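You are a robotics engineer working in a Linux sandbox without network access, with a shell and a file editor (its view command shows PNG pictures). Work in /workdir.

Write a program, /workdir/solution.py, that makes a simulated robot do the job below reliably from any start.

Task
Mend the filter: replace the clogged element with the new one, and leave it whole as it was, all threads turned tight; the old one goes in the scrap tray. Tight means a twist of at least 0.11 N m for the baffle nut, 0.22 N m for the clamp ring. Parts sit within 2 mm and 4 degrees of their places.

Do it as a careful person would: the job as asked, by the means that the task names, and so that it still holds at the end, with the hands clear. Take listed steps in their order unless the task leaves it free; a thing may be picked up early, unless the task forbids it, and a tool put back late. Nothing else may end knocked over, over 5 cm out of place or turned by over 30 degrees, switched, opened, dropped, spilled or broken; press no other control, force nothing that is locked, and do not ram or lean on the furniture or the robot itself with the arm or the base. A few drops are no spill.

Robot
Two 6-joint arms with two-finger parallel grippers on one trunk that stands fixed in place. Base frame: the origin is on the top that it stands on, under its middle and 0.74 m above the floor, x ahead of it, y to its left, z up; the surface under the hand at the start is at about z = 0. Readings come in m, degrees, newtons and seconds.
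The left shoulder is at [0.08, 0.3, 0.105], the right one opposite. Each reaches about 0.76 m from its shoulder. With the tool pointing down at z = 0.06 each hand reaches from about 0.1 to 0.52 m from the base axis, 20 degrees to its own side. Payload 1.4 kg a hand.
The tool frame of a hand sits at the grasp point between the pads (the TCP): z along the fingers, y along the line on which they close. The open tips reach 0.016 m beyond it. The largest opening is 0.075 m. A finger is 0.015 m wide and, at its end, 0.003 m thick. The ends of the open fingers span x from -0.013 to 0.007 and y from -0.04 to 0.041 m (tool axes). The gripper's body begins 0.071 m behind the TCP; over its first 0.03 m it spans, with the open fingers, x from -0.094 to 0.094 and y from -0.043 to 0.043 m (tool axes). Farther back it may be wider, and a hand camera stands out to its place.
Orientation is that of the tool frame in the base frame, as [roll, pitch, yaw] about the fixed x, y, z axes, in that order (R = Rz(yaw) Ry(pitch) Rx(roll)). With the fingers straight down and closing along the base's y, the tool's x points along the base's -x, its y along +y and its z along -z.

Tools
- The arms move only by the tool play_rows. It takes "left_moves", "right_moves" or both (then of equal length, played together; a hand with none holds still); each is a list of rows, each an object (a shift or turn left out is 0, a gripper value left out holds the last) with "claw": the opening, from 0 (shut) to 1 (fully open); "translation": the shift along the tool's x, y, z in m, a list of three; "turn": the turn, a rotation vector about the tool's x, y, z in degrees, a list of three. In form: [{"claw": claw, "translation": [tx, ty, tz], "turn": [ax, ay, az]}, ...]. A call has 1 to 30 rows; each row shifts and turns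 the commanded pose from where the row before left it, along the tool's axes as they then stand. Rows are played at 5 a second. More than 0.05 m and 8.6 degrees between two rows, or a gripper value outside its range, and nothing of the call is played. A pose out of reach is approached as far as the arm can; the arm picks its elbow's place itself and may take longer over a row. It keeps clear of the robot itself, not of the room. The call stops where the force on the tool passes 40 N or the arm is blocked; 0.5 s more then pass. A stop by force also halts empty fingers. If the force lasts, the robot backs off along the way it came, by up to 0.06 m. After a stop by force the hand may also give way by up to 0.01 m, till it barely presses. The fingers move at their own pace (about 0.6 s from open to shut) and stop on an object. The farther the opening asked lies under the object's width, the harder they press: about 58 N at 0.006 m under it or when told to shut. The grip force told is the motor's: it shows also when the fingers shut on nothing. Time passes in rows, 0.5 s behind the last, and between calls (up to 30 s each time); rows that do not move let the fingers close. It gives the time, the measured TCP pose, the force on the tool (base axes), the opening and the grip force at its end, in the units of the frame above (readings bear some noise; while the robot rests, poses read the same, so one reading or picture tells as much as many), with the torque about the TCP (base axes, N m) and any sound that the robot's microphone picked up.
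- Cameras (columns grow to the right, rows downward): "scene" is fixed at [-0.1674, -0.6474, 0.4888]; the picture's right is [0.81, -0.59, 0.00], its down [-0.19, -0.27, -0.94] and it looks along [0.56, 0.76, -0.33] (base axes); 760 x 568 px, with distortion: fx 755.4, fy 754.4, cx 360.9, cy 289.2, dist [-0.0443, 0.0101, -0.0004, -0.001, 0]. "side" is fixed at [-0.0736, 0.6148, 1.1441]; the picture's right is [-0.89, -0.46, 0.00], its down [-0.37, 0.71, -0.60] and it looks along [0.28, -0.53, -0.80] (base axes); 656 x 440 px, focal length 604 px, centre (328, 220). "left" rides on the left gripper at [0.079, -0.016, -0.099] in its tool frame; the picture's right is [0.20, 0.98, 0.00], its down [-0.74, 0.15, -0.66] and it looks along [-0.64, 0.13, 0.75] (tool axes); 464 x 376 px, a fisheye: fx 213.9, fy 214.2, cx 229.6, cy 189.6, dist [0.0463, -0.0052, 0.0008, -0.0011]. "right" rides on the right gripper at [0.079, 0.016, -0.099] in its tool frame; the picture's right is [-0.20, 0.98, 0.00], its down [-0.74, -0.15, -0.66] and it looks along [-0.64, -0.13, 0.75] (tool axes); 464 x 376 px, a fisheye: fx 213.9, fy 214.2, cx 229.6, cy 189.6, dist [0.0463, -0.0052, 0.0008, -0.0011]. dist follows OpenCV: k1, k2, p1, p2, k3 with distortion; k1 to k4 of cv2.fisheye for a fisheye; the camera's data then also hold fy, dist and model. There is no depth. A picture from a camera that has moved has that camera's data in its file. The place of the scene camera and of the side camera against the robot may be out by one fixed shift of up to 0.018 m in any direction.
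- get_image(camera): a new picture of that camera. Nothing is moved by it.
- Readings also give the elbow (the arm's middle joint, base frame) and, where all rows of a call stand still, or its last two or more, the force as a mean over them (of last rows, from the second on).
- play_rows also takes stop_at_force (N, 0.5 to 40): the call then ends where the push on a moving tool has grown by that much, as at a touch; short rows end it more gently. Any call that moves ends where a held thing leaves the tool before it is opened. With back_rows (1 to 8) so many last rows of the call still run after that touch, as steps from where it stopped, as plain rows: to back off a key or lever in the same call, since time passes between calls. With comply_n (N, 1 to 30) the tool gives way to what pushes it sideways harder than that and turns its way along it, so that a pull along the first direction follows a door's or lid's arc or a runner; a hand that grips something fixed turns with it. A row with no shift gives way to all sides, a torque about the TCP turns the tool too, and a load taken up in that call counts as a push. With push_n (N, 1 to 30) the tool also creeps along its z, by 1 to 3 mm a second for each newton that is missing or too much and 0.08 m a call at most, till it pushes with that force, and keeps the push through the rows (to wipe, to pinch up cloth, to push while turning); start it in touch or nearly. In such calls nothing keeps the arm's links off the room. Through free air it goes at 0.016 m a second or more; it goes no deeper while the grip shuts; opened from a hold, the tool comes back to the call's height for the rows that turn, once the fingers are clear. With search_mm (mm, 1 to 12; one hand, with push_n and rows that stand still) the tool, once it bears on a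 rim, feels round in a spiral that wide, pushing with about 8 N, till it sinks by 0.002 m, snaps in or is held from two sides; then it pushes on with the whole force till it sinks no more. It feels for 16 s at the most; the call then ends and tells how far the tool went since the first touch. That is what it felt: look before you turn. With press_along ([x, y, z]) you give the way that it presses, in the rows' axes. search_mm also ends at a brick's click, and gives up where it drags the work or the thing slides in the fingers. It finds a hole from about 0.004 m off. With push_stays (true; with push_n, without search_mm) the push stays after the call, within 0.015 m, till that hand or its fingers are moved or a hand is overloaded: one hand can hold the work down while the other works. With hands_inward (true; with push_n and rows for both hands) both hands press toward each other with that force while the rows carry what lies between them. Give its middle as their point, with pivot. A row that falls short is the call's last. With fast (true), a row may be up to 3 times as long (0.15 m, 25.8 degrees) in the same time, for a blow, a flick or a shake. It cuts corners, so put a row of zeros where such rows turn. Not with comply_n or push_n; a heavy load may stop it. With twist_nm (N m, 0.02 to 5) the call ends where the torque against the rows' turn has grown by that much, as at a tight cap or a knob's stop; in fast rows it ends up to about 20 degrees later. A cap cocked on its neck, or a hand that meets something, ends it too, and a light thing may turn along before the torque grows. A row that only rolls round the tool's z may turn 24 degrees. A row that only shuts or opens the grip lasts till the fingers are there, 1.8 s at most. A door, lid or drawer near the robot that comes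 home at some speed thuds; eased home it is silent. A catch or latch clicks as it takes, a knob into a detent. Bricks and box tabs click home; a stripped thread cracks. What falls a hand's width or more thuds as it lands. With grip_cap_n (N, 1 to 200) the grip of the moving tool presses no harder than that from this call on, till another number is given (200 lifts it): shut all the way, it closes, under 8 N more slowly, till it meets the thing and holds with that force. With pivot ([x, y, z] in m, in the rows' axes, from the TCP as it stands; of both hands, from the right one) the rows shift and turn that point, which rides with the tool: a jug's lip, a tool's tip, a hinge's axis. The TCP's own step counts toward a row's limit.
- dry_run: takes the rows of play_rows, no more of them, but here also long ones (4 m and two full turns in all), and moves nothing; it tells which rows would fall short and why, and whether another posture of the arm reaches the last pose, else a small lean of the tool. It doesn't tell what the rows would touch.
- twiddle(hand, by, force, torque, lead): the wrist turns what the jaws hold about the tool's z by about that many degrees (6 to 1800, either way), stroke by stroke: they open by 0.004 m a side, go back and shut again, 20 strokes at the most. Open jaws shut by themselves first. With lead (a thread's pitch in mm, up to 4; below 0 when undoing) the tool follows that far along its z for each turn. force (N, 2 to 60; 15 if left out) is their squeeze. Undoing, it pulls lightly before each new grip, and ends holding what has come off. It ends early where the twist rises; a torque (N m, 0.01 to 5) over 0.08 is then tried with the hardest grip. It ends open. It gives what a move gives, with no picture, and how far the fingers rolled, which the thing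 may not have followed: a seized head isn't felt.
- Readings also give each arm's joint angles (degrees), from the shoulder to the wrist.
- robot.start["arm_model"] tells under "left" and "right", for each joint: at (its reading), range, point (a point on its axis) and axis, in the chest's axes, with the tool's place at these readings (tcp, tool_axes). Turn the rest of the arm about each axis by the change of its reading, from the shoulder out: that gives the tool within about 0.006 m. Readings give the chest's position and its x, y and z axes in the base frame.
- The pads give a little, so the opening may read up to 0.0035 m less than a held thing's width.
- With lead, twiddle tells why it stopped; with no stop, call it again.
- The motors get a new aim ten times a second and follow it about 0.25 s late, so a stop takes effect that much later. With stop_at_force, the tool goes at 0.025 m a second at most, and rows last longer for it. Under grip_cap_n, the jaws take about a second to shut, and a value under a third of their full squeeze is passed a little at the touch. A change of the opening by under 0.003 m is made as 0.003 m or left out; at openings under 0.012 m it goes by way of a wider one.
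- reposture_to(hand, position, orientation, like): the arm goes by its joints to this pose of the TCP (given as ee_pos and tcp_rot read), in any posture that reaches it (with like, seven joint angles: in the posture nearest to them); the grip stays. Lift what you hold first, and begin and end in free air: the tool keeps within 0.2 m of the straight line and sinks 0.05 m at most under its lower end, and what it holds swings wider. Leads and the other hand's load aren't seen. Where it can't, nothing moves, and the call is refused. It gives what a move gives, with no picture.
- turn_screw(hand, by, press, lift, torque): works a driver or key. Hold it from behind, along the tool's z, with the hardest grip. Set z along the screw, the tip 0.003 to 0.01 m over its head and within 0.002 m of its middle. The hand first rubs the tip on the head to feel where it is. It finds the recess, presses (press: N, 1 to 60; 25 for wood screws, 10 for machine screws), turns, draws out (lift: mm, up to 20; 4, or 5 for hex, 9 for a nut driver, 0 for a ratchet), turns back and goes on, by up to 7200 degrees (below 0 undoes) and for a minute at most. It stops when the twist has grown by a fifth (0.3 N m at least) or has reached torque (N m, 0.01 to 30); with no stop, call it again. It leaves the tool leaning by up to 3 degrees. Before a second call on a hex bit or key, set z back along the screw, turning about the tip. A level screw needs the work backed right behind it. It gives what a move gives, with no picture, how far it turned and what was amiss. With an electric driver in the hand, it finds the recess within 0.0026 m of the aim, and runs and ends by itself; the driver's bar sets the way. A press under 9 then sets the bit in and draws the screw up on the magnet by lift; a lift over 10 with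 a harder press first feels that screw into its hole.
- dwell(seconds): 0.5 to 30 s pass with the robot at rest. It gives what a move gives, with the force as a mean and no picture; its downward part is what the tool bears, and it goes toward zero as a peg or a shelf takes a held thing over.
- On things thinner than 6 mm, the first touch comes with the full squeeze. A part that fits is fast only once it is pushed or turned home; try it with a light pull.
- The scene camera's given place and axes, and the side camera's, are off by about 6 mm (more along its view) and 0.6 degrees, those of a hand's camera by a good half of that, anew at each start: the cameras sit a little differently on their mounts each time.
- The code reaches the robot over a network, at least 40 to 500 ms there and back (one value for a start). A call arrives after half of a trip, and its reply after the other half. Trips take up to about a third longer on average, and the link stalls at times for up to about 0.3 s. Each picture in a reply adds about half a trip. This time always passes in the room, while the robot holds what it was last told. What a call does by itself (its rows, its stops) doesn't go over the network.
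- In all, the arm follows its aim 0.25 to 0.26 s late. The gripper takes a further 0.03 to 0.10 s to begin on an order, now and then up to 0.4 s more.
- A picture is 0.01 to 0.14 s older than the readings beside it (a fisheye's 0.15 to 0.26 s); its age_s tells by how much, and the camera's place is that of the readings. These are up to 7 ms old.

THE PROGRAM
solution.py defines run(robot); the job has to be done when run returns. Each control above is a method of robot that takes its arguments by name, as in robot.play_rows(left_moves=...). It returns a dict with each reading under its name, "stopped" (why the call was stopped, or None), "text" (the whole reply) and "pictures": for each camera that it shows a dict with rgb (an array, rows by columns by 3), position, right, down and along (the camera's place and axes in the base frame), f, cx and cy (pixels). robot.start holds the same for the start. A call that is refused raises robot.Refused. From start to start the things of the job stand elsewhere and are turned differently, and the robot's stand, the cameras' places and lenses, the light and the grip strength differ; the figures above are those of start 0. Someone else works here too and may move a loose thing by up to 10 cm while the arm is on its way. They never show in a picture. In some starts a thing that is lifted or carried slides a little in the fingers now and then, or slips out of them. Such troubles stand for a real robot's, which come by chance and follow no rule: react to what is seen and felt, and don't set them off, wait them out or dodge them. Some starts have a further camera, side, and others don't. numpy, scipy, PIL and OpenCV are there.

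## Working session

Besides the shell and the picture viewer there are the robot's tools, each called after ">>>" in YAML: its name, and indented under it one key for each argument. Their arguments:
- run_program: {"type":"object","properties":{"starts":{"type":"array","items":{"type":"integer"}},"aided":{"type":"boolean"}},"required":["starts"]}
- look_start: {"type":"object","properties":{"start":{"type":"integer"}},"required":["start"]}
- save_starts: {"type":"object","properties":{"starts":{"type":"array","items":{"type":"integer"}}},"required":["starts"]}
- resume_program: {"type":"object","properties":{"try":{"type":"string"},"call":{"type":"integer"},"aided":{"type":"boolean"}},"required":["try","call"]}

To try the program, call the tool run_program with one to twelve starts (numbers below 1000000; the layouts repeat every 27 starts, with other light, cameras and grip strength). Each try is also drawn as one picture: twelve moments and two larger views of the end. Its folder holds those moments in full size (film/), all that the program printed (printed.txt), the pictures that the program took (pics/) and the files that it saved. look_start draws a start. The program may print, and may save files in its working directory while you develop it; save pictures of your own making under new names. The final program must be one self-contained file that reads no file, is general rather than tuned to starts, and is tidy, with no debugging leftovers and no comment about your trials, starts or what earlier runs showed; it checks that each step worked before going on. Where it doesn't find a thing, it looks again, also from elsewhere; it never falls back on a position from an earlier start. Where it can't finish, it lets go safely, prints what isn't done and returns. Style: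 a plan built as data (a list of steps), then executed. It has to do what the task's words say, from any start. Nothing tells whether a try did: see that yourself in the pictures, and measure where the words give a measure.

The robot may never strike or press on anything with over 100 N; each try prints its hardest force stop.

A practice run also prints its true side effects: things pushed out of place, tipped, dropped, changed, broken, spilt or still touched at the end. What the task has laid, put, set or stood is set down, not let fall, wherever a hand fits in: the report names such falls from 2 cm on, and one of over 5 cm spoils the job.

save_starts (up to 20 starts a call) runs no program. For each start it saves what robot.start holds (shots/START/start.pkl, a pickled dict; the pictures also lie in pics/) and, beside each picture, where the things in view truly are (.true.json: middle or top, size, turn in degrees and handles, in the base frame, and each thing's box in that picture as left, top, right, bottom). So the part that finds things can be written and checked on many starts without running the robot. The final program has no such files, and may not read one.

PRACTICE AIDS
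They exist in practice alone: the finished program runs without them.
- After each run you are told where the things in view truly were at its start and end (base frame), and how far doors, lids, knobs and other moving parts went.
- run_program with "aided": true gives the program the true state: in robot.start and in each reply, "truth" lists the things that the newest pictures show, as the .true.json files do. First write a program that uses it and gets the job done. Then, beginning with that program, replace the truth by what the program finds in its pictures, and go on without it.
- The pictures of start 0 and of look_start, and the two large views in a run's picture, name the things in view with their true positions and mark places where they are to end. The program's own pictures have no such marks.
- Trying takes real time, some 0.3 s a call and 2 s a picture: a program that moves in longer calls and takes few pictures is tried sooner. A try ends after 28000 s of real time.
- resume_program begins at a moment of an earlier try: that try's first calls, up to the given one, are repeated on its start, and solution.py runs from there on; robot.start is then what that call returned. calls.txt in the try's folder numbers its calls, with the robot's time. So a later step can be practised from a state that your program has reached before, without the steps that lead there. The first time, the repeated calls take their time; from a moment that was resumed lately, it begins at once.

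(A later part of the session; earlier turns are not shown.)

View /workdir/v/b.png

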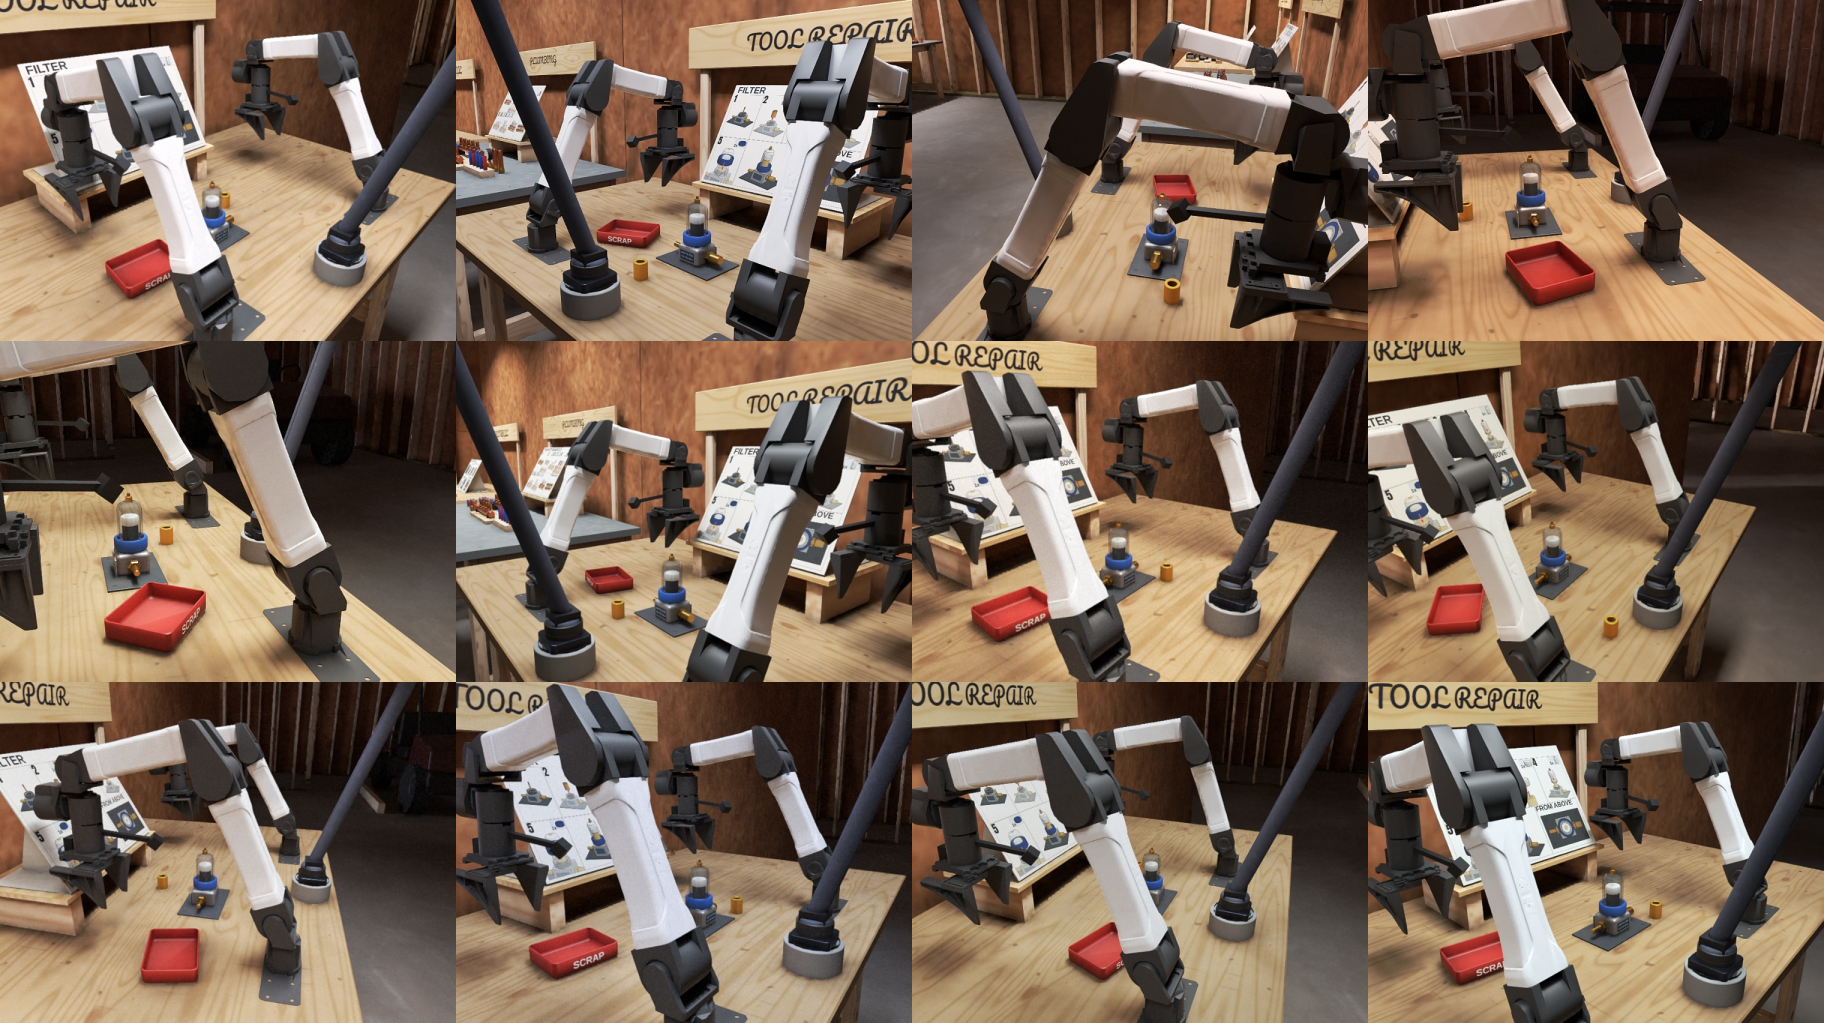

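```bash
cd /workdir; mkdir -p dev; cat > dev/base.py <<'EOF'
import numpy as np, cv2, pickle, time
from scipy.spatial.transform import Rotation as Rot

def rpy(a): return Rot.from_euler('xyz', a, degrees=True).as_matrix()
def rv(v): return Rot.from_rotvec(v, degrees=True).as_matrix()
def torv(R): return Rot.from_matrix(R).as_rotvec(degrees=True)
DOWN = np.diag([-1., 1., -1.])
def down(yaw): return rv([0, 0, yaw]) @ DOWN
LOG = []
class Arm:
    def __init__(s, robot, hand):
        s.robot, s.hand = robot, hand
        s.take(robot.start)
        s.cp, s.cR = s.p.copy(), s.R.copy()
    def take(s, r):
        s.r = r
        s.p = np.array(r[s.hand + '_ee_pos']); s.R = rpy(r[s.hand + '_tcp_rot'])
        s.f = np.array(r[s.hand + '_contact_force']); s.t = np.array(r[s.hand + '_torque'])
        s.q = np.array(r[s.hand + '_joint angles']); s.open = r[s.hand + '_opening']
        return r
    def rows(s, p, R, step=0.04, astep=8.0, claw=None, n=1):
        d = np.asarray(p) - s.cp; w = torv(s.cR.T @ R)
        n = max(n, int(np.ceil(np.linalg.norm(d) / step)), int(np.ceil(np.linalg.norm(w) / astep)))
        out = []; Rk = s.cR
        for k in range(n):
            row = {'translation': (Rk.T @ d / n).tolist(), 'turn': (w / n).tolist()}
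            if claw is not None: row['claw'] = claw
            out.append(row); Rk = Rk @ rv(w / n)
        return out
    def play(s, rows, **kw):
        for i in range(0, len(rows), 30):
            r = s.take(s.robot.play_rows(**{s.hand + '_moves': rows[i:i + 30]}, **kw))
            if r['stopped']: break
        return r
    def go(s, p, R, step=0.04, astep=8.0, claw=None, n=1, tail=0, **kw):
        r = s.play(s.rows(p, R, step, astep, claw, n) + [{}] * tail, **kw)
        s.cp, s.cR = np.array(p, float), R.copy()
        s.say('go')
        return r
    def say(s, tag):
        print(f"{tag} {s.hand} t={s.r['time_s']} cmd={np.round(s.cp*1e3,1)} err={np.round((s.p-s.cp)*1e3,1)} rot={np.round(torv(s.R@s.cR.T),1)} f={s.f} tq={s.t} q={s.q} o={s.open} {s.r['stopped'] or ''}")
def snap(robot, cam, tag=''):
    r = robot.get_image(camera=cam)
    LOG.append((tag, cam, r))
    return r
def dump():
    pickle.dump(LOG, open('log.pkl', 'wb'))
EOF
cat > dev/e1.py <<'EOF'
def run(robot):
    T = {t['name']: t for t in robot.start['truth']}
    print(robot.start['truth'])
    F = np.array(T['clamp ring']['centre'])
    A = Arm(robot, 'right'); B = Arm(robot, 'left')
    t0 = time.time()
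    r = A.go(A.p + [-0.05, 0, 0.1], A.R)
    print(time.time() - t0, r.keys(), r['pictures'].keys(), r['text'])
    A.take(robot.play_rows(right_moves=[{}])); A.say('still')
    A.take(robot.play_rows(right_moves=[{}])); A.say('still')
    A.take(robot.play_rows(right_moves=[{}])); A.say('still')
    A.go([F[0], F[1], 0.22], down(45))
    r = snap(robot, 'right'); print(r.keys(), r['text'])
    snap(robot, 'side'); snap(robot, 'scene')
    A.go([F[0], F[1], 0.18], down(45)); snap(robot, 'right')
    A.go([F[0], F[1], 0.18], down(0)); snap(robot, 'right')
    A.go([F[0]+0.05, F[1], 0.25], down(0))
    A.go([F[0]+0.12, F[1], 0.30], rv([0,-25,0])@down(0)); snap(robot, 'right')
    A.go([F[0]+0.16, F[1]-0.08, 0.28], rv([0,-25,0])@down(0)); snap(robot, 'right')
    A.go([F[0]+0.16, F[1]+0.08, 0.28], rv([0,-25,0])@down(0)); snap(robot, 'right')
    A.go([0.25, -0.40, 0.25], down(0))
    snap(robot, 'side'); snap(robot, 'scene')
    print(robot.dry_run(right_moves=A.rows([0.16,0.1,0.2], down(90), step=1, astep=180))['text'])
    dump()
EOF
cat dev/base.py dev/e1.py > solution.py
```

```text
(no output)
```

>>> run_program:
  starts: [0]
  aided: true

```text
start 0: the program ran to its end; ended at 19 s after 23 calls; force stops 0; side effects: none; picture: runs/003_start0/film.png
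truly, at the start (base frame, m): new element middle [0.388, -0.193, 0.018], turned 177.0 degrees; filter bowl middle [0.26, -0.05, 0.098], turned -90.0 degrees; baffle nut middle [0.26, -0.05, 0.098], turned -90.0 degrees; clamp ring middle [0.26, -0.05, 0.057], turned -90.0 degrees; clogged element middle [0.26, -0.05, 0.072], turned -90.0 degrees; scrap top [0.177, 0.148, 0.004], turned -95.0 degrees; scrap tray middle [0.177, 0.148, 0.015], turned -95.0 degrees; filter leaflet middle [0.589, -0.05, 0.234], turned -90.0 degrees
truly, at the end (base frame, m): new element middle [0.388, -0.193, 0.018], turned 177.0 degrees; filter bowl middle [0.26, -0.05, 0.098], turned -90.0 degrees; baffle nut middle [0.26, -0.05, 0.098], turned -90.0 degrees; clamp ring middle [0.26, -0.05, 0.057], turned -90.0 degrees; clogged element middle [0.26, -0.05, 0.072], turned -90.0 degrees; scrap top [0.177, 0.148, 0.004], turned -95.0 degrees; scrap tray middle [0.177, 0.148, 0.015], turned -95.0 degrees; filter leaflet middle [0.589, -0.05, 0.234], turned -90.0 degrees
 -0.05, 0.0]
right_opening: 0.075
right_finger_force: 0.0
right_joint angles: [0.6, 23.3, 0.0, 72.0, 85.4, 89.0, 1.1]
right_elbow: [0.1849, -0.299, 0.3468]
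right hand out of reach, approached as far as the arm can: row 2 (row 2: joint 4 at its end (1 is at the shoulder); short by 0.034 m and 0.0 degrees)
right joints allow a turn about the tool's z of: [120.0, -120.0]
chest position: [0.0001, 0.0, 0.105]
chest axes: [[1.0, 0.0, 0.0], [0.0, 1.0, 0.0], [0.0, 0.0, 1.0]]
still right t=1.9 cmd=[ 348.1 -292.9  220.7] err=[ 38.9  -0.3 -75.5] rot=[-0.  -0.5 -0. ] f=[ 0.5 -0.4 -0.9] tq=[-0.01 -0.06  0.01] q=[ 0.6 23.3  0.  72.  85.4 89.   1.1] o=0.075 
still right t=2.8 cmd=[ 348.1 -292.9  220.7] err=[ 38.9  -0.3 -75.4] rot=[-0.  -0.5 -0. ] f=[ 1.3 -0.2 -0.4] tq=[ 0.01 -0.08  0.02] q=[ 0.6 23.3  0.  71.9 85.4 89.   1.1] o=0.075 
still right t=3.6 cmd=[ 348.1 -292.9  220.7] err=[ 38.9  -0.3 -75.3] rot=[-0.  -0.5 -0. ] f=[ 0.  -0.7 -0.6] tq=[ 0.01 -0.06  0.01] q=[ 0.6 23.3  0.  71.9 85.4 89.   1.1] o=0.075 
go right t=5.6 cmd=[260. -50. 220.] err=[ 32.1   5.1 -66.5] rot=[ 2.3 -1.1 -1. ] f=[-2.1 -1.7 -1.3] tq=[ 0.   -0.01  0.01] q=[46.9 25.   0.  67.1 85.4 89.2  2.9] o=0.075 
dict_keys(['stopped', 'text', 'taken', 'truth', 'pictures']) taken
go right t=7.2 cmd=[260. -50. 180.] err=[ 30.6   3.9 -32.9] rot=[ 3.9 -2.8 -0.9] f=[ 3.4  0.8 18.1] tq=[ 0.25  0.49 -0.08] q=[47.1 21.9  0.  72.7 80.7 89.4  3. ] o=0.0747 
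go right t=9.2 cmd=[260. -50. 180.] err=[ 29.1   0.6 -61.2] rot=[0.6 0.4 2.6] f=[0.1 1.2 0.6] tq=[0.   0.03 0.01] q=[42.5 22.1  0.  79.5 78.3 89.3 39.8] o=0.075 
go right t=10.4 cmd=[310. -50. 250.] err=[  9.8   7.5 -96.8] rot=[ 2.7 -2.1 -0.9] f=[-2.6 -1.7 -2.1] tq=[ 0.09 -0.04  0.01] q=[40.  26.4  0.  65.2 85.1 89.4 40.8] o=0.075 
go right t=11.8 cmd=[380. -50. 300.] err=[  -0.5   -0.5 -115.9] rot=[-0.6  3.7 -0.5] f=[1.8 1.6 0.5] tq=[0.03 0.01 0.  ] q=[ 40.   25.2   0.   59.5  79.1 104.1  38.3] o=0.075 
go right t=13.2 cmd=[ 420. -130.  280.] err=[   6.3   -3.5 -107.4] rot=[-1.2  1.2 -1.9] f=[2.7 0.5 1.5] tq=[ 0.02  0.02 -0.06] q=[ 26.7  19.6   0.   70.9  68.9 102.1  26.1] o=0.075 
go right t=14.8 cmd=[420.  30. 280.] err=[ 22.4  -7.5 -87.4] rot=[ 5.5 -5.1  1.6] f=[-2.5 -2.3 -3.2] tq=[ 0.13 -0.13  0.03] q=[ 42.1  44.9   0.   27.3  80.8 105.2  38.1] o=0.075 
go right t=18.0 cmd=[ 250. -400.  250.] err=[   8.7  -26.3 -100.8] rot=[-1.  -1.9 -2.2] f=[ 0.8 -0.5  0.4] tq=[ 0.01 -0.04  0.  ] q=[-27.8  -1.3   0.  100.   79.1  90.  -25.6] o=0.075 
every row is in reach
```

```bash
cd /workdir; ls runs/003_start0 runs/003_start0/pics runs/003_start0/film; head -40 runs/003_start0/printed.txt | cut -c1-400; cat runs/003_start0/calls.txt | cut -c1-200| head -8
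```

```text
runs/003_start0:
calls.txt
film
film.png
log.pkl
pics
printed.txt
solution.py

runs/003_start0/film:
00_0s.png
01_6s.png
02_6s.png
03_6s.png
04_6s.png
05_12s.png
06_12s.png
07_18s.png
08_18s.png
09_18s.png
10_18s.png
11_19s.png

runs/003_start0/pics:
000_left.json
000_left.png
000_right.json
000_right.png
000_scene.json
000_scene.png
000_side.json
000_side.png
007_right.json
007_right.png
008_side.json
008_side.png
009_scene.json
009_scene.png
011_right.json
011_right.png
013_right.json
013_right.png
017_right.json
017_right.png
019_right.json
019_right.png
021_right.json
021_right.png
024_side.json
024_side.png
025_scene.json
025_scene.png
[{'name': 'new element', 'centre': [0.388, -0.193, 0.018], 'size': [0.028, 0.028, 0.036], 'yaw': 177.0, 'tilt': 0, 'foot_top_z': [0.0, 0.036]}, {'name': 'filter bowl', 'centre': [0.26, -0.05, 0.098], 'size': [0.05, 0.05, 0.094], 'yaw': -90.0, 'tilt': 0, 'foot_top_z': [0.051, 0.145]}, {'name': 'baffle nut', 'centre': [0.26, -0.05, 0.098], 'size': [0.032, 0.032, 0.015], 'yaw': -90.0, 'tilt': 0, 'foo
go right t=1.1 cmd=[ 348.1 -292.9  220.7] err=[ 38.8  -0.3 -75.6] rot=[-0.  -0.4  0. ] f=[ 0.3 -0.8 -1.3] tq=[ 0.01 -0.05  0.  ] q=[ 0.6 23.3  0.  72.  85.4 89.   1.1] o=0.075 
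0.7308149337768555 dict_keys(['stopped', 'text', 'time_s', 'left_ee_pos', 'left_tcp_rot', 'left_contact_force', 'left_torque', 'left_opening', 'left_finger_force', 'left_joint angles', 'left_elbow', 'right_ee_pos', 'right_tcp_rot', 'right_contact_force', 'right_torque', 'right_opening', 'right_finger_force', 'right_joint angles', 'right_elbow', 'right hand out of reach, approached as far as the ar
left_ee_pos: [0.3975, 0.293, 0.1059]
left_tcp_rot: [-179.1, -0.6, -179.7]
left_contact_force: [-0.3, -0.2, -0.8]
left_torque: [0.01, 0.0, 0.01]
left_opening: 0.075
left_finger_force: 0.0
left_joint angles: [0.6, 25.1, 0.0, 78.4, 77.1, 89.1, 0.9]
left_elbow: [0.1919, 0.299, 0.3439]
right_ee_pos: [0.3869, -0.2932, 0.1451]
right_tcp_rot: [179.1, -0.8, 179.5]
right_contact_force: [0.3, -0.8, -1.3]
right_torque: [0.01, -0.05, 0.0]
right_opening: 0.075
right_finger_force: 0.0
right_joint angles: [0.6, 23.3, 0.0, 72.0, 85.4, 89.0, 1.1]
right_elbow: [0.1849, -0.299, 0.3468]
right hand out of reach, approached as far as the arm can: row 2 (row 2: joint 4 at its end (1 is at the shoulder); short by 0.034 m and 0.0 degrees)
right joints allow a turn about the tool's z of: [120.0, -120.0]
chest position: [0.0001, 0.0, 0.105]
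chest axes: [[1.0, 0.0, 0.0], [0.0, 1.0, 0.0], [0.0, 0.0, 1.0]]
still right t=1.9 cmd=[ 348.1 -292.9  220.7] err=[ 38.9  -0.3 -75.5] rot=[-0.  -0.5 -0. ] f=[ 0.5 -0.4 -0.9] tq=[-0.01 -0.06  0.01] q=[ 0.6 23.3  0.  72.  85.4 89.   1.1] o=0.075 
still right t=2.8 cmd=[ 348.1 -292.9  220.7] err=[ 38.9  -0.3 -75.4] rot=[-0.  -0.5 -0. ] f=[ 1.3 -0.2 -0.4] tq=[ 0.01 -0.08  0.02] q=[ 0.6 23.3  0.  71.9 85.4 89.   1.1] o=0.075 
still right t=3.6 cmd=[ 348.1 -292.9  220.7] err=[ 38.9  -0.3 -75.3] rot=[-0.  -0.5 -0. ] f=[ 0.  -0.7 -0.6] tq=[ 0.01 -0.06  0.01] q=[ 0.6 23.3  0.  71.9 85.4 89.   1.1] o=0.075 
go right t=5.6 cmd=[260. -50. 220.] err=[ 32.1   5.1 -66.5] rot=[ 2.3 -1.1 -1. ] f=[-2.1 -1.7 -1.3] tq=[ 0.   -0.01  0.01] q=[46.9 25.   0.  67.1 85.4 89.2  2.9] o=0.075 
dict_keys(['stopped', 'text', 'taken', 'truth', 'pictures']) taken
go right t=7.2 cmd=[260. -50. 180.] err=[ 30.6   3.9 -32.9] rot=[ 3.9 -2.8 -0.9] f=[ 3.4  0.8 18.1] tq=[ 0.25  0.49 -0.08] q=[47.1 21.9  0.  72.7 80.7 89.4  3. ] o=0.0747 
go right t=9.2 cmd=[260. -50. 180.] err=[ 29.1   0.6 -61.2] rot=[0.6 0.4 2.6] f=[0.1 1.2 0.6] tq=[0.   0.03 0.01] q=[42.5 22.1  0.  79.5 78.3 89.3 39.8] o=0.075 
go right t=10.4 cmd=[310. -50. 250.] err=[  9.8   7.5 -96.8] rot=[ 2.7 -2.1 -0.9] f=[-2.6 -1.7 -2.1] tq=[ 0.09 -0.04  0.01] q=[40.  26.4  0.  65.2 85.1 89.4 40.8] o=0.075 
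go right t=11.8 cmd=[380. -50. 300.] err=[  -0.5   -0.5 -115.9] rot=[-0.6  3.7 -0.5] f=[1.8 1.6 0.5] tq=[0.03 0.01 0.  ] q=[ 40.   25.2   0.   59.5  79.1 104.1  38.3] o=0.075 
go right t=13.2 cmd=[ 420. -130.  280.] err=[   6.3   -3.5 -107.4] rot=[-1.2  1.2 -1.9] f=[2.7 0.5 1.5] tq=[ 0.02  0.02 -0.06] q=[ 26.7  19.6   0.   70.9  68.9 102.1  26.1] o=0.075 
go right t=14.8 cmd=[420.  30. 280.] err=[ 22.4  -7.5 -87.4] rot=[ 5.5 -5.1  1.6] f=[-2.5 -2.3 -3.2] tq=[ 0.13 -0.13  0.03] q=[ 42.1  44.9   0.   27.3  80.8 105.2  38.1] o=0.075 
go right t=18.0 cmd=[ 250. -400.  250.] err=[   8.7  -26.3 -100.8] rot=[-1.  -1.9 -2.2] f=[ 0.8 -0.5  0.4] tq=[ 0.01 -0.04  0.  ] q=[-27.8  -1.3   0.  100.   79.1  90.  -25.6] o=0.075 
every row is in reach
1 1.1 s play_rows
2 1.9 s play_rows
3 2.8 s play_rows
4 3.6 s play_rows
5 5.6 s play_rows
6 5.7 s get_image
7 5.9 s get_image
8 6.2 s get_image
```

View /workdir/runs/003_start0/film.png

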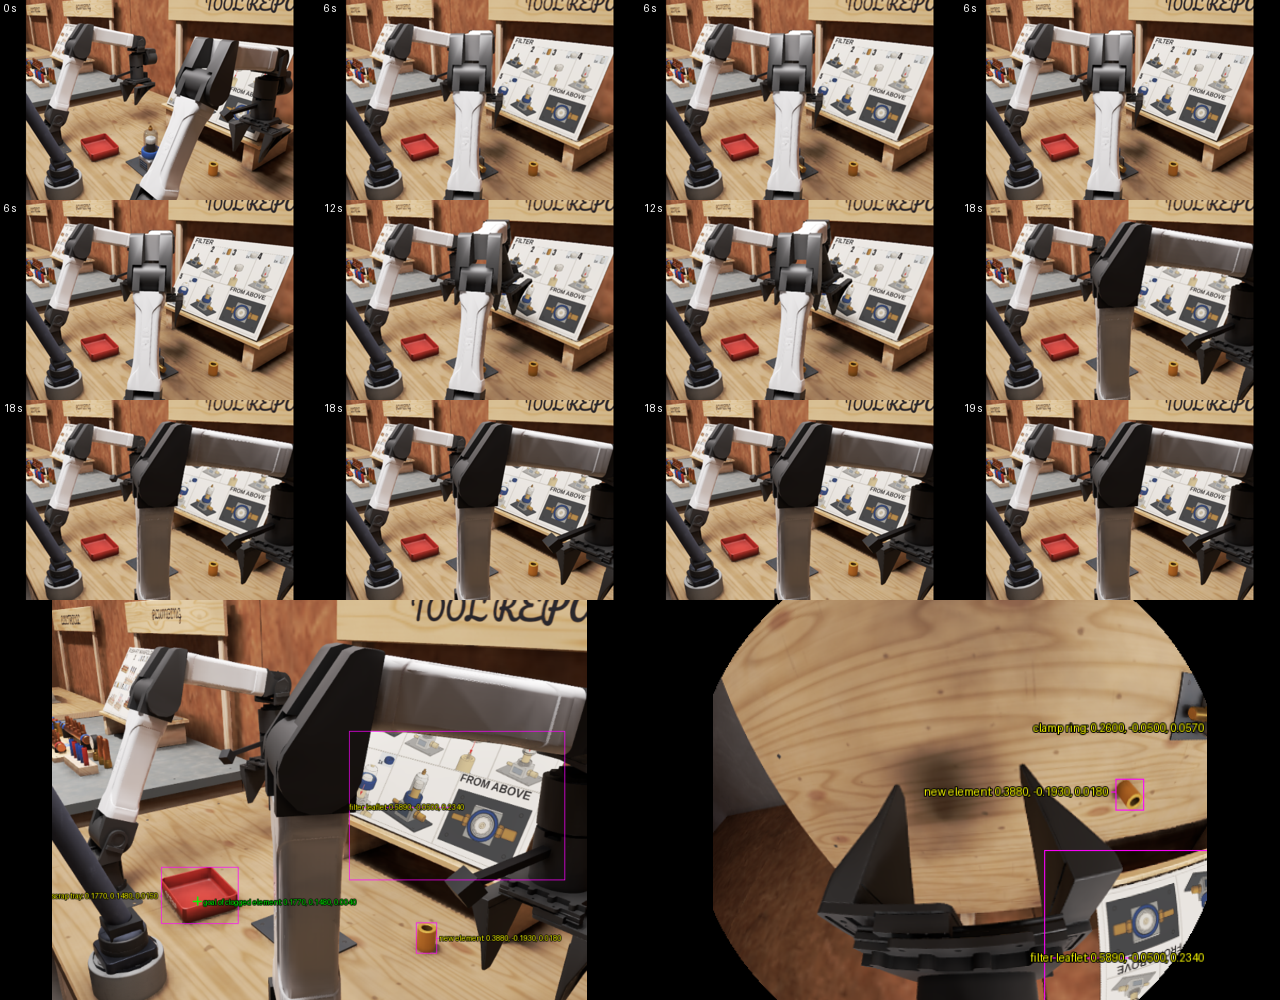

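```bash
cd /workdir; python3 -c "
import cv2,numpy as np
im=cv2.imread('runs/003_start0/pics/009_scene.png')
c=im[70:400,390:760]
cv2.imwrite('v/a.png',cv2.resize(c,None,fx=3.6,fy=3.6,interpolation=cv2.INTER_CUBIC))
L=[cv2.imread(f'runs/003_start0/pics/{n}_right.png') for n in ['007','011','013','017','019','021']]
cv2.imwrite('v/b.png',np.vstack([np.hstack(L[:3]),np.hstack(L[3:])]))
"; grep -n "out of reach" runs/003_start0/printed.txt | cut -c1-100
```

```text
3:0.7308149337768555 dict_keys(['stopped', 'text', 'time_s', 'left_ee_pos', 'left_tcp_rot', 'left_co
20:right hand out of reach, approached as far as the arm can: row 2 (row 2: joint 4 at its end (1 is
```

View /workdir/v/a.png

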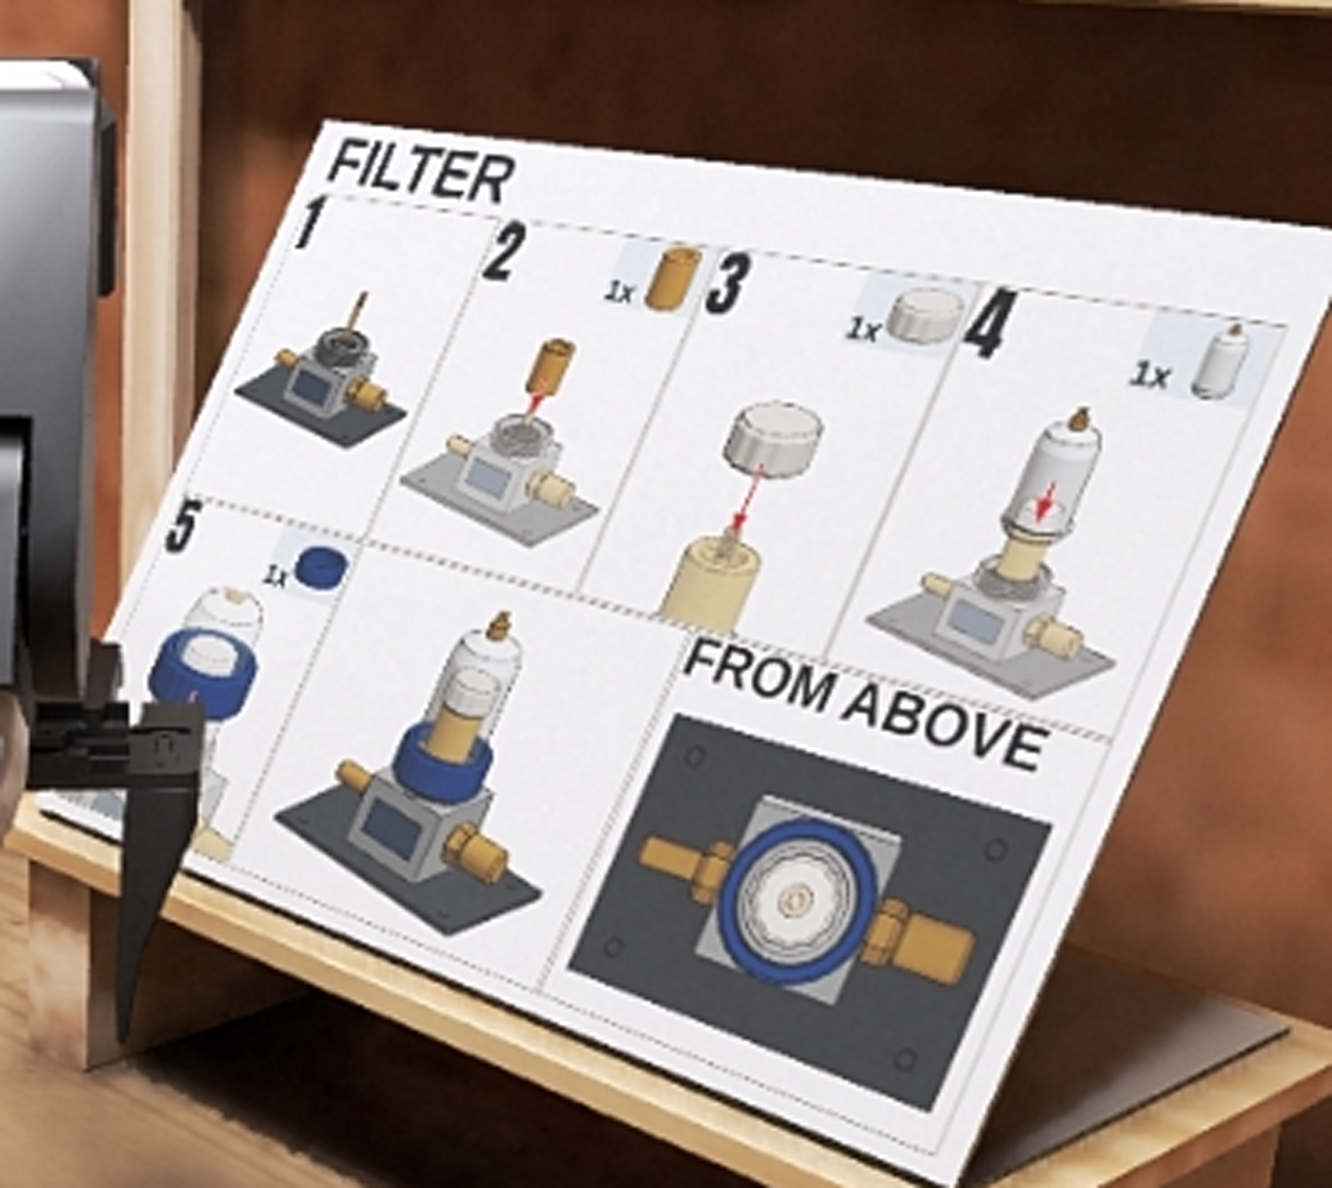

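View /workdir/v/b.png

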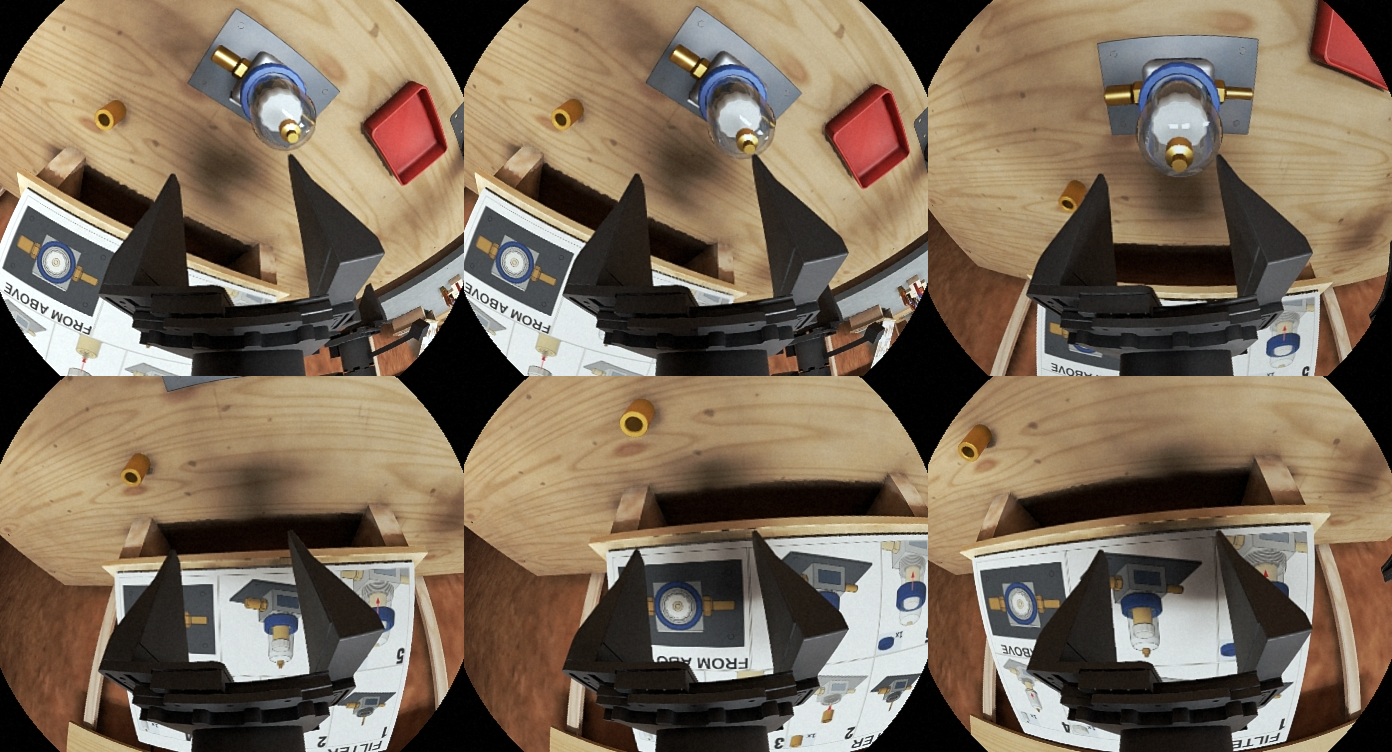

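```bash
cd /workdir; cat > dev/kin.py <<'EOF'
class Kin:
    def __init__(s, start, hand):
        m = start['arm_model'][hand]; use = [0, 1, 3, 4, 5, 6]
        c = np.array(start['chest position'])
        s.q0 = np.array(m['at'])[use]; s.lim = np.array(m['range'])[use]
        s.pt = np.array(m['point'])[use] + c; s.ax = np.array(m['axis'])[use]
        s.ax /= np.linalg.norm(s.ax, axis=1)[:, None]
        s.p0 = np.array(m['tcp']) + c
        s.R0 = Rot.from_matrix(np.array(m['tool_axes']).T).as_matrix()
    def chain(s, q):
        R = np.eye(3); t = np.zeros(3); ax = []; pt = []
        for k in range(6):
            ax.append(R @ s.ax[k]); pt.append(R @ s.pt[k] + t)
            Rk = rv(s.ax[k] * (q[k] - s.q0[k]))
            t = t + R @ (s.pt[k] - Rk @ s.pt[k]); R = R @ Rk
        return R @ s.p0 + t, R @ s.R0, np.array(ax), np.array(pt)
    def fk(s, q): return s.chain(q)[:2]
    def jac(s, q):
        p, R, ax, pt = s.chain(q)
        return p, R, np.vstack([np.cross(ax, p - pt).T, ax.T])
    def ik(s, p, R, q):
        q = np.array(q, float)
        for _ in range(40):
            a, B, J = s.jac(q)
            e = np.r_[p - a, np.radians(torv(R @ B.T))]
            if np.linalg.norm(e) < 1e-5: return q
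            d = np.degrees(np.linalg.solve(J.T @ J + 1e-5 * np.eye(6), J.T @ e))
            q += d / max(1, np.abs(d).max() / 25)
        return None
EOF
cat > /tmp/t.py <<'EOF'
exec(open('dev/base.py').read()); exec(open('dev/kin.py').read())
d=pickle.load(open('shots/0/start.pkl','rb'))
K=Kin(d,'right')
print(K.fk([46.9,25,67.1,85.4,89.2,2.9])[0], K.fk([-27.8,-1.3,100,79.1,90,-25.6])[0])
for lean in [0,3,6,10,15,20,30,45]:
    out=[]
    for r in [.12,.16,.2,.24,.28,.32,.36,.4,.44,.48,.52]:
        zs=[]
        for z in np.arange(0.0,.4,.004):
            q=K.ik(np.array([0.06+r,-.3,z]),rv([0,-lean,0])@DOWN,K.q0)
            if q is not None and q[3]<=86 and q[2]>4 and q[2]<173: zs.append(z)
        out.append(f'{max(zs)*1e3:4.0f}' if zs else '   -')
    print(lean,out)
for F in [(.26,-.1),(.26,-.05),(.26,0),(.26,.05),(.26,.1),(.21,0),(.21,-.05),(.16,0),(.16,.1)]:
    print(F,[(round(np.hypot(F[0]-.06,F[1]-y),3),round(np.degrees(np.arctan2(F[1]-y,F[0]-.06)))) for y in(-.3,.3)])
EOF
python3 /tmp/t.py
```

```text
[ 0.29262493 -0.04479006  0.15336392] [ 0.25898317 -0.42626566  0.1495545 ]
0 [' 148', ' 160', ' 168', ' 168', ' 164', ' 152', ' 132', ' 104', '  60', '   -', '   -']
3 [' 156', ' 168', ' 180', ' 180', ' 176', ' 168', ' 148', ' 124', '  84', '  16', '   -']
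6 [' 160', ' 180', ' 188', ' 192', ' 188', ' 180', ' 164', ' 140', ' 104', '  48', '   -']
10 [' 172', ' 188', ' 204', ' 208', ' 208', ' 200', ' 188', ' 164', ' 132', '  84', '   -']
15 [' 184', ' 204', ' 220', ' 228', ' 228', ' 224', ' 212', ' 196', ' 168', ' 124', '  48']
20 [' 196', ' 224', ' 240', ' 248', ' 252', ' 248', ' 240', ' 224', ' 196', ' 160', ' 100']
30 [' 232', ' 260', ' 280', ' 292', ' 296', ' 296', ' 292', ' 276', ' 256', ' 224', ' 176']
45 [' 296', ' 328', ' 352', ' 364', ' 372', ' 372', ' 368', ' 356', ' 336', ' 308', ' 272']
(0.26, -0.1) [(np.float64(0.283), 45), (np.float64(0.447), -63)]
(0.26, -0.05) [(np.float64(0.32), 51), (np.float64(0.403), -60)]
(0.26, 0) [(np.float64(0.361), 56), (np.float64(0.361), -56)]
(0.26, 0.05) [(np.float64(0.403), 60), (np.float64(0.32), -51)]
(0.26, 0.1) [(np.float64(0.447), 63), (np.float64(0.283), -45)]
(0.21, 0) [(np.float64(0.335), 63), (np.float64(0.335), -63)]
(0.21, -0.05) [(np.float64(0.292), 59), (np.float64(0.381), -67)]
(0.16, 0) [(np.float64(0.316), 72), (np.float64(0.316), -72)]
(0.16, 0.1) [(np.float64(0.412), 76), (np.float64(0.224), -63)]
```

```bash
cd /workdir; cat > dev/e2.py <<'EOF'
U6 = [0, 1, 3, 4, 5, 6]
def run(robot):
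    out = []
    for hand in ['right', 'left']:
        A = Arm(robot, hand); K = Kin(robot.start, hand)
        sg = -1 if hand == 'right' else 1
        p = np.array([0.34, 0.33 * sg, 0.11]); R = down(0)
        r = A.take(robot.reposture_to(hand=hand, position=p.tolist(), orientation=[180, 0, 180]))
        A.cp, A.cR = p, R; A.say('repost')
        q = K.ik(p, R, K.q0)
        def to(q1, tag):
            a, B = K.fk(q1)
            A.play(A.rows(a, B)); A.cp, A.cR = a, B
            qm = K.ik(A.p, A.R, q1)
            out.append((hand, tag, q1.copy(), A.q[U6].copy(), qm, A.f.copy(), A.t.copy(), A.r['time_s']))
        for j in range(6):
            s = [0.25, 0.25, 0.25, 0.5, 0.5, 0.5][j]
            for k in [2, 4, 6, 8, 7, 6, 5, 4, 3, 2, 1, 0, -2, -4, -8, -7, -6, -5, -4, -2, 0]:
                q1 = q.copy(); q1[j] += s * k
                to(q1, j)
    pickle.dump(out, open('hy.pkl', 'wb'))
EOF
cat dev/base.py dev/kin.py dev/e2.py > solution.py
```

```text
(no output)
```

>>> run_program:
  starts: [0,2]

```text
start 0: the program ran to its end; ended at 212 s after 254 calls; force stops 0; side effects: none; picture: runs/004_start0/film.png
truly, at the start (base frame, m): new element middle [0.388, -0.193, 0.018], turned 177.0 degrees; filter bowl middle [0.26, -0.05, 0.098], turned -90.0 degrees; baffle nut middle [0.26, -0.05, 0.098], turned -90.0 degrees; clamp ring middle [0.26, -0.05, 0.057], turned -90.0 degrees; clogged element middle [0.26, -0.05, 0.072], turned -90.0 degrees; scrap top [0.177, 0.148, 0.004], turned -95.0 degrees; scrap tray middle [0.177, 0.148, 0.015], turned -95.0 degrees; filter leaflet middle [0.589, -0.05, 0.234], turned -90.0 degrees
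truly, at the end (base frame, m): new element middle [0.388, -0.193, 0.018], turned 177.0 degrees; filter bowl middle [0.26, -0.05, 0.098], turned -90.0 degrees; baffle nut middle [0.26, -0.05, 0.098], turned -90.0 degrees; clamp ring middle [0.26, -0.05, 0.057], turned -90.0 degrees; clogged element middle [0.26, -0.05, 0.072], turned -90.0 degrees; scrap top [0.177, 0.148, 0.004], turned -95.0 degrees; scrap tray middle [0.177, 0.148, 0.015], turned -95.0 degrees; filter leaflet middle [0.589, -0.05, 0.234], turned -90.0 degrees
repost right t=1.1 cmd=[ 340. -330.  110.] err=[-2.4  3.7  2.2] rot=[ 0.8  1.7 -1.3] f=[ 1.7 -0.7  0.5] tq=[ 0.03  0.03 -0.02] q=[-5.1 12.7  0.  93.7 75.4 89.3 -3.9] o=0.075 
repost left t=106.6 cmd=[340. 330. 110.] err=[-1.4 -3.2  2.5] rot=[-0.7  1.1  1.1] f=[ 0.4 -0.1  1.3] tq=[ 0.   -0.01  0.02] q=[-5.2 12.4  0.  93.9 74.9 89.4 -4.1] o=0.075

start 2: the program ran to its end; ended at 214 s after 254 calls; force stops 0; side effects: none; picture: runs/004_start2/film.png
truly, at the start (base frame, m): new element middle [0.128, 0.024, 0.018], turned -143.0 degrees; filter bowl middle [0.26, 0.0, 0.098], turned -90.0 degrees; baffle nut middle [0.26, 0.0, 0.098], turned -90.0 degrees; clamp ring middle [0.26, 0.0, 0.057], turned -90.0 degrees; clogged element middle [0.26, 0.0, 0.072], turned -90.0 degrees; scrap top [0.241, 0.21, 0.004], turned -63.0 degrees; scrap tray middle [0.241, 0.21, 0.015], turned -63.0 degrees; filter leaflet middle [0.589, 0.0, 0.234], turned -90.0 degrees
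truly, at the end (base frame, m): new element middle [0.128, 0.024, 0.018], turned -143.0 degrees; filter bowl middle [0.26, 0.0, 0.098], turned -90.0 degrees; baffle nut middle [0.26, 0.0, 0.098], turned -90.0 degrees; clamp ring middle [0.26, 0.0, 0.057], turned -90.0 degrees; clogged element middle [0.26, 0.0, 0.072], turned -90.0 degrees; scrap top [0.241, 0.21, 0.004], turned -63.0 degrees; scrap tray middle [0.241, 0.21, 0.015], turned -63.0 degrees; filter leaflet middle [0.589, 0.0, 0.234], turned -90.0 degrees
repost right t=1.1 cmd=[ 340. -330.  110.] err=[-2.9  3.6  1.5] rot=[ 0.5  1.6 -0.7] f=[0.2 0.9 1.8] tq=[ 0.05  0.02 -0.05] q=[-5.  12.5  0.  94.  75.1 89.6 -4.3] o=0.075 
repost left t=108.0 cmd=[340. 330. 110.] err=[-3.  -3.4  2.4] rot=[-0.6  1.4  1.2] f=[ 0.9 -0.1  1.1] tq=[-0.04 -0.02  0.04] q=[-5.2 12.3  0.  94.1 75.1 89.5 -4. ] o=0.075
```

```bash
cd /workdir; ls runs; python3 -c "
import pickle,numpy as np,glob
np.set_printoptions(linewidth=220,precision=2,suppress=True)
for f in sorted(glob.glob('runs/*/hy.pkl')):
    o=pickle.load(open(f,'rb'))
    for h in ['right','left']:
        print(f,h)
        for j in range(6):
            L=[x for x in o if x[0]==h and x[1]==j]
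            print(j,' '.join('%5.2f'%(x[4][j]-x[2][j]) for x in L))
"
```

```text
003_start0
004_start0
004_start2
runs/004_start0/hy.pkl right
0 -0.18 -0.49 -0.49 -0.63 -0.33 -0.15 -0.00  0.04  0.29  0.39  0.33  0.41  0.39  0.31  0.40  0.16  0.06 -0.14 -0.35 -0.52 -0.38
1  0.39 -0.13 -0.60 -1.05 -0.73 -0.53 -0.33 -0.01  0.19  0.49  0.64  0.96  1.36  1.50  1.89  1.47  1.17  0.97  0.72  0.14 -0.25
2 -0.85 -1.06 -0.75 -0.83 -0.54 -0.32 -0.07  0.14  0.36  0.64  0.86  1.13  1.23  1.07  1.08  0.83  0.50  0.35  0.05 -0.45 -0.92
3 -0.50 -0.85 -0.85 -0.77 -0.21  0.27  0.67  0.64  0.48  0.80  0.97  1.03  0.80  0.85  0.83  0.15 -0.26 -0.71 -0.76 -0.88 -0.93
4 -1.02 -1.32 -1.00 -1.29 -0.60 -0.19  0.31  0.71  0.81  0.91  0.92  0.92  1.01  1.01  1.21  0.41  0.02 -0.39 -0.89 -1.09 -1.08
5 -0.59 -1.12 -1.34 -1.18 -0.54 -0.09  0.30  0.73  0.66  1.03  0.72  0.72  0.96  0.72  1.12  0.22 -0.15 -0.61 -0.99 -1.22 -1.23
runs/004_start0/hy.pkl left
0 -0.21 -0.69 -0.45 -0.31 -0.08 -0.06  0.22  0.33  0.53  0.30  0.53  0.39  0.52  0.47  0.50  0.27  0.07 -0.13 -0.19 -0.47 -0.37
1  0.06 -0.43 -0.84 -0.64 -0.42 -0.16  0.10  0.24  0.49  0.73  0.98  1.21  1.29  1.38  1.48  0.98  0.69  0.44  0.19 -0.21 -0.73
2 -0.76 -0.75 -0.66 -1.04 -0.52 -0.27 -0.04  0.14  0.40  0.68  0.91  1.05  0.94  1.03  1.29  1.04  0.69  0.52  0.18 -0.30 -0.75
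3 -0.55 -0.86 -0.94 -1.00 -0.42 -0.02  0.43  0.69  0.64  0.71  0.98  0.53  0.86  1.14  1.02  0.25 -0.27 -0.70 -1.00 -1.01 -1.03
4 -0.94 -1.11 -1.11 -1.11 -0.40 -0.10  0.39  0.80  0.99  0.89  0.80  0.99  0.88  1.20  1.29  0.49 -0.01 -0.40 -0.80 -0.99 -1.09
5 -0.72 -0.91 -1.01 -1.03 -0.34  0.18  0.68  0.85  0.84  0.48  0.65  0.84  0.84  0.86  0.94  0.11 -0.32 -0.81 -0.89 -0.91 -0.98
runs/004_start2/hy.pkl right
0 -0.07 -0.39 -0.57 -0.63 -0.39 -0.16 -0.06  0.02  0.24  0.37  0.57  0.63  0.53  0.53  0.58  0.33  0.11  0.07 -0.12 -0.48 -0.41
1  0.25 -0.24 -0.67 -0.92 -0.60 -0.39 -0.08  0.13  0.33  0.65  0.85  1.07  1.55  1.56  1.59  1.34  1.12  0.87  0.67  0.17 -0.33
2 -0.89 -0.83 -0.91 -0.85 -0.59 -0.34 -0.07  0.17  0.38  0.61  0.88  0.95  0.98  1.29  1.24  0.94  0.69  0.44  0.17 -0.29 -0.83
3 -0.65 -0.48 -0.80 -0.46  0.25  0.66  0.72  0.94  0.89  0.84  0.87  0.99  0.86  0.77  1.12  0.34 -0.19 -0.60 -0.97 -1.06 -0.92
4 -1.01 -1.00 -0.90 -0.79 -0.29  0.22  0.62  0.82  0.72  0.72  0.61  0.82  0.61  0.81  0.91  0.21 -0.29 -0.69 -0.68 -0.98 -0.68
5 -0.80 -0.98 -1.04 -0.99 -0.35  0.15  0.47  0.54  0.70  0.56  0.71  0.37  0.55  0.61  0.90  0.10 -0.36 -0.80 -0.89 -1.19 -1.11
runs/004_start2/hy.pkl left
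0 -0.15 -0.46 -0.42 -0.46 -0.21 -0.01  0.13  0.25  0.41  0.62  0.48  0.46  0.35  0.32  0.60  0.35  0.19  0.10 -0.09 -0.39 -0.31
1 -0.02 -0.47 -0.61 -0.78 -0.32 -0.12  0.12  0.33  0.61  0.80  1.09  1.29  1.65  1.57  1.23  0.95  0.62  0.45  0.19 -0.27 -0.81
2 -0.69 -0.89 -0.78 -0.73 -0.46 -0.25  0.05  0.24  0.49  0.76  0.59  0.76  1.13  1.10  1.04  0.75  0.57  0.27 -0.00 -0.43 -0.61
3 -0.59 -0.97 -0.91 -0.98 -0.50 -0.08  0.41  0.78  0.67  1.04  0.85  0.86  1.31  0.82  1.39  0.47 -0.06 -0.57 -1.05 -1.11 -1.11
4 -0.86 -1.05 -0.94 -0.94 -0.22  0.18  0.68  0.67  1.07  0.88  0.77  0.87  0.87  0.97  1.17  0.27 -0.13 -0.53 -0.93 -1.13 -1.12
5 -0.76 -1.05 -1.08 -1.08 -0.49  0.00  0.34  0.67  0.82  0.76  0.83  0.65  0.85  0.76  1.07  0.15 -0.32 -0.73 -1.00 -1.21 -1.03
```

```bash
cd /workdir; cat > dev/e3.py <<'EOF'
U6 = [0, 1, 3, 4, 5, 6]
def run(robot):
    T = {t['name']: t for t in robot.start['truth']}
    F = np.array(T['clamp ring']['centre'])
    out = []
    for hand in ['right', 'left']:
        A = Arm(robot, hand); K = Kin(robot.start, hand)
        sg = -1 if hand == 'right' else 1
        S = np.array([0.06, 0.3 * sg, 0])
        def pose(r, az, z, lean, roll):
            Z = rv([0, 0, az])
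            return S + Z @ np.array([r, 0, z]), Z @ rv([0, -lean, 0]) @ DOWN @ rv([0, 0, roll])
        def go(r, az, z, lean, roll, shot=True, claw=None):
            p, R = pose(r, az, z, lean, roll)
            q = K.ik(p, R, A.q[U6])
            if q is None or q[3] > 85.5:
                print('skip', r, az, z, lean, roll); return
            A.take(robot.reposture_to(hand=hand, position=p.tolist(), orientation=Rot.from_matrix(R).as_euler('xyz', degrees=True).tolist(), like=A.q.tolist()))
            A.cp, A.cR = p, R
            if claw is not None: A.play([{'claw': claw}, {}, {}])
            if shot:
                pic = robot.get_image(camera=hand)['pictures'][hand]
                out.append(dict(hand=hand, pic=pic, p=A.p, R=A.R, q=A.q[U6], open=A.open, arg=(r, az, z, lean, roll)))
        rF = np.hypot(*(F - S)[:2]); aF = np.degrees(np.arctan2(F[1] - S[1], F[0] - S[0]))
        go(0.24, 0, 0.16, 3, 0, False)
        go(0.24, 0, 0.23, 22, 0, claw=0.5)
        go(0.24, -sg * 30, 0.23, 22, 0, claw=0.0)
        go(0.26, aF, 0.24, 22, 0, claw=1)
        if rF < 0.39:
            go(rF - 0.04, aF, 0.20, 16, 0)
            go(rF, aF, 0.19, 16, 0)
            go(rF, aF, 0.19, 16, 50)
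            go(rF, aF, 0.19, 16, -50)
            go(rF + 0.04, aF, 0.19, 22, 0)
            go(rF, aF, 0.21, 22, 0)
        else:
            go(rF - 0.06, aF, 0.20, 22, 0)
            go(rF, aF, 0.20, 30, 0)
            go(rF, aF, 0.20, 30, 40)
        go(0.26, aF, 0.24, 22, 0, False)
        go(0.24, 0, 0.23, 22, 0, False)
    pickle.dump((out, T, {k: v for k, v in robot.start.items() if k != 'pictures'}), open('cal.pkl', 'wb'))
    A.go(*pose(0.3, 0, 0.15, 5, 0))
    for z in [0.154, 0.156, 0.158, 0.160, 0.162, 0.164, .166]:
        p, R = pose(0.3, 0, z, 0, 0)
        print(z, K.ik(p, R, A.q[U6])[3], robot.dry_run(left_moves=A.rows(p, R))['text'][:120])
EOF
cat dev/base.py dev/kin.py dev/e3.py > solution.py
cat > dev/last.py <<'EOF'
import glob,sys
def last(start=None):
    d=sorted(glob.glob('/workdir/runs/*_start'+(str(start) if start is not None else '*')))
    return d[-1]
EOF
```

```text
(no output)
```

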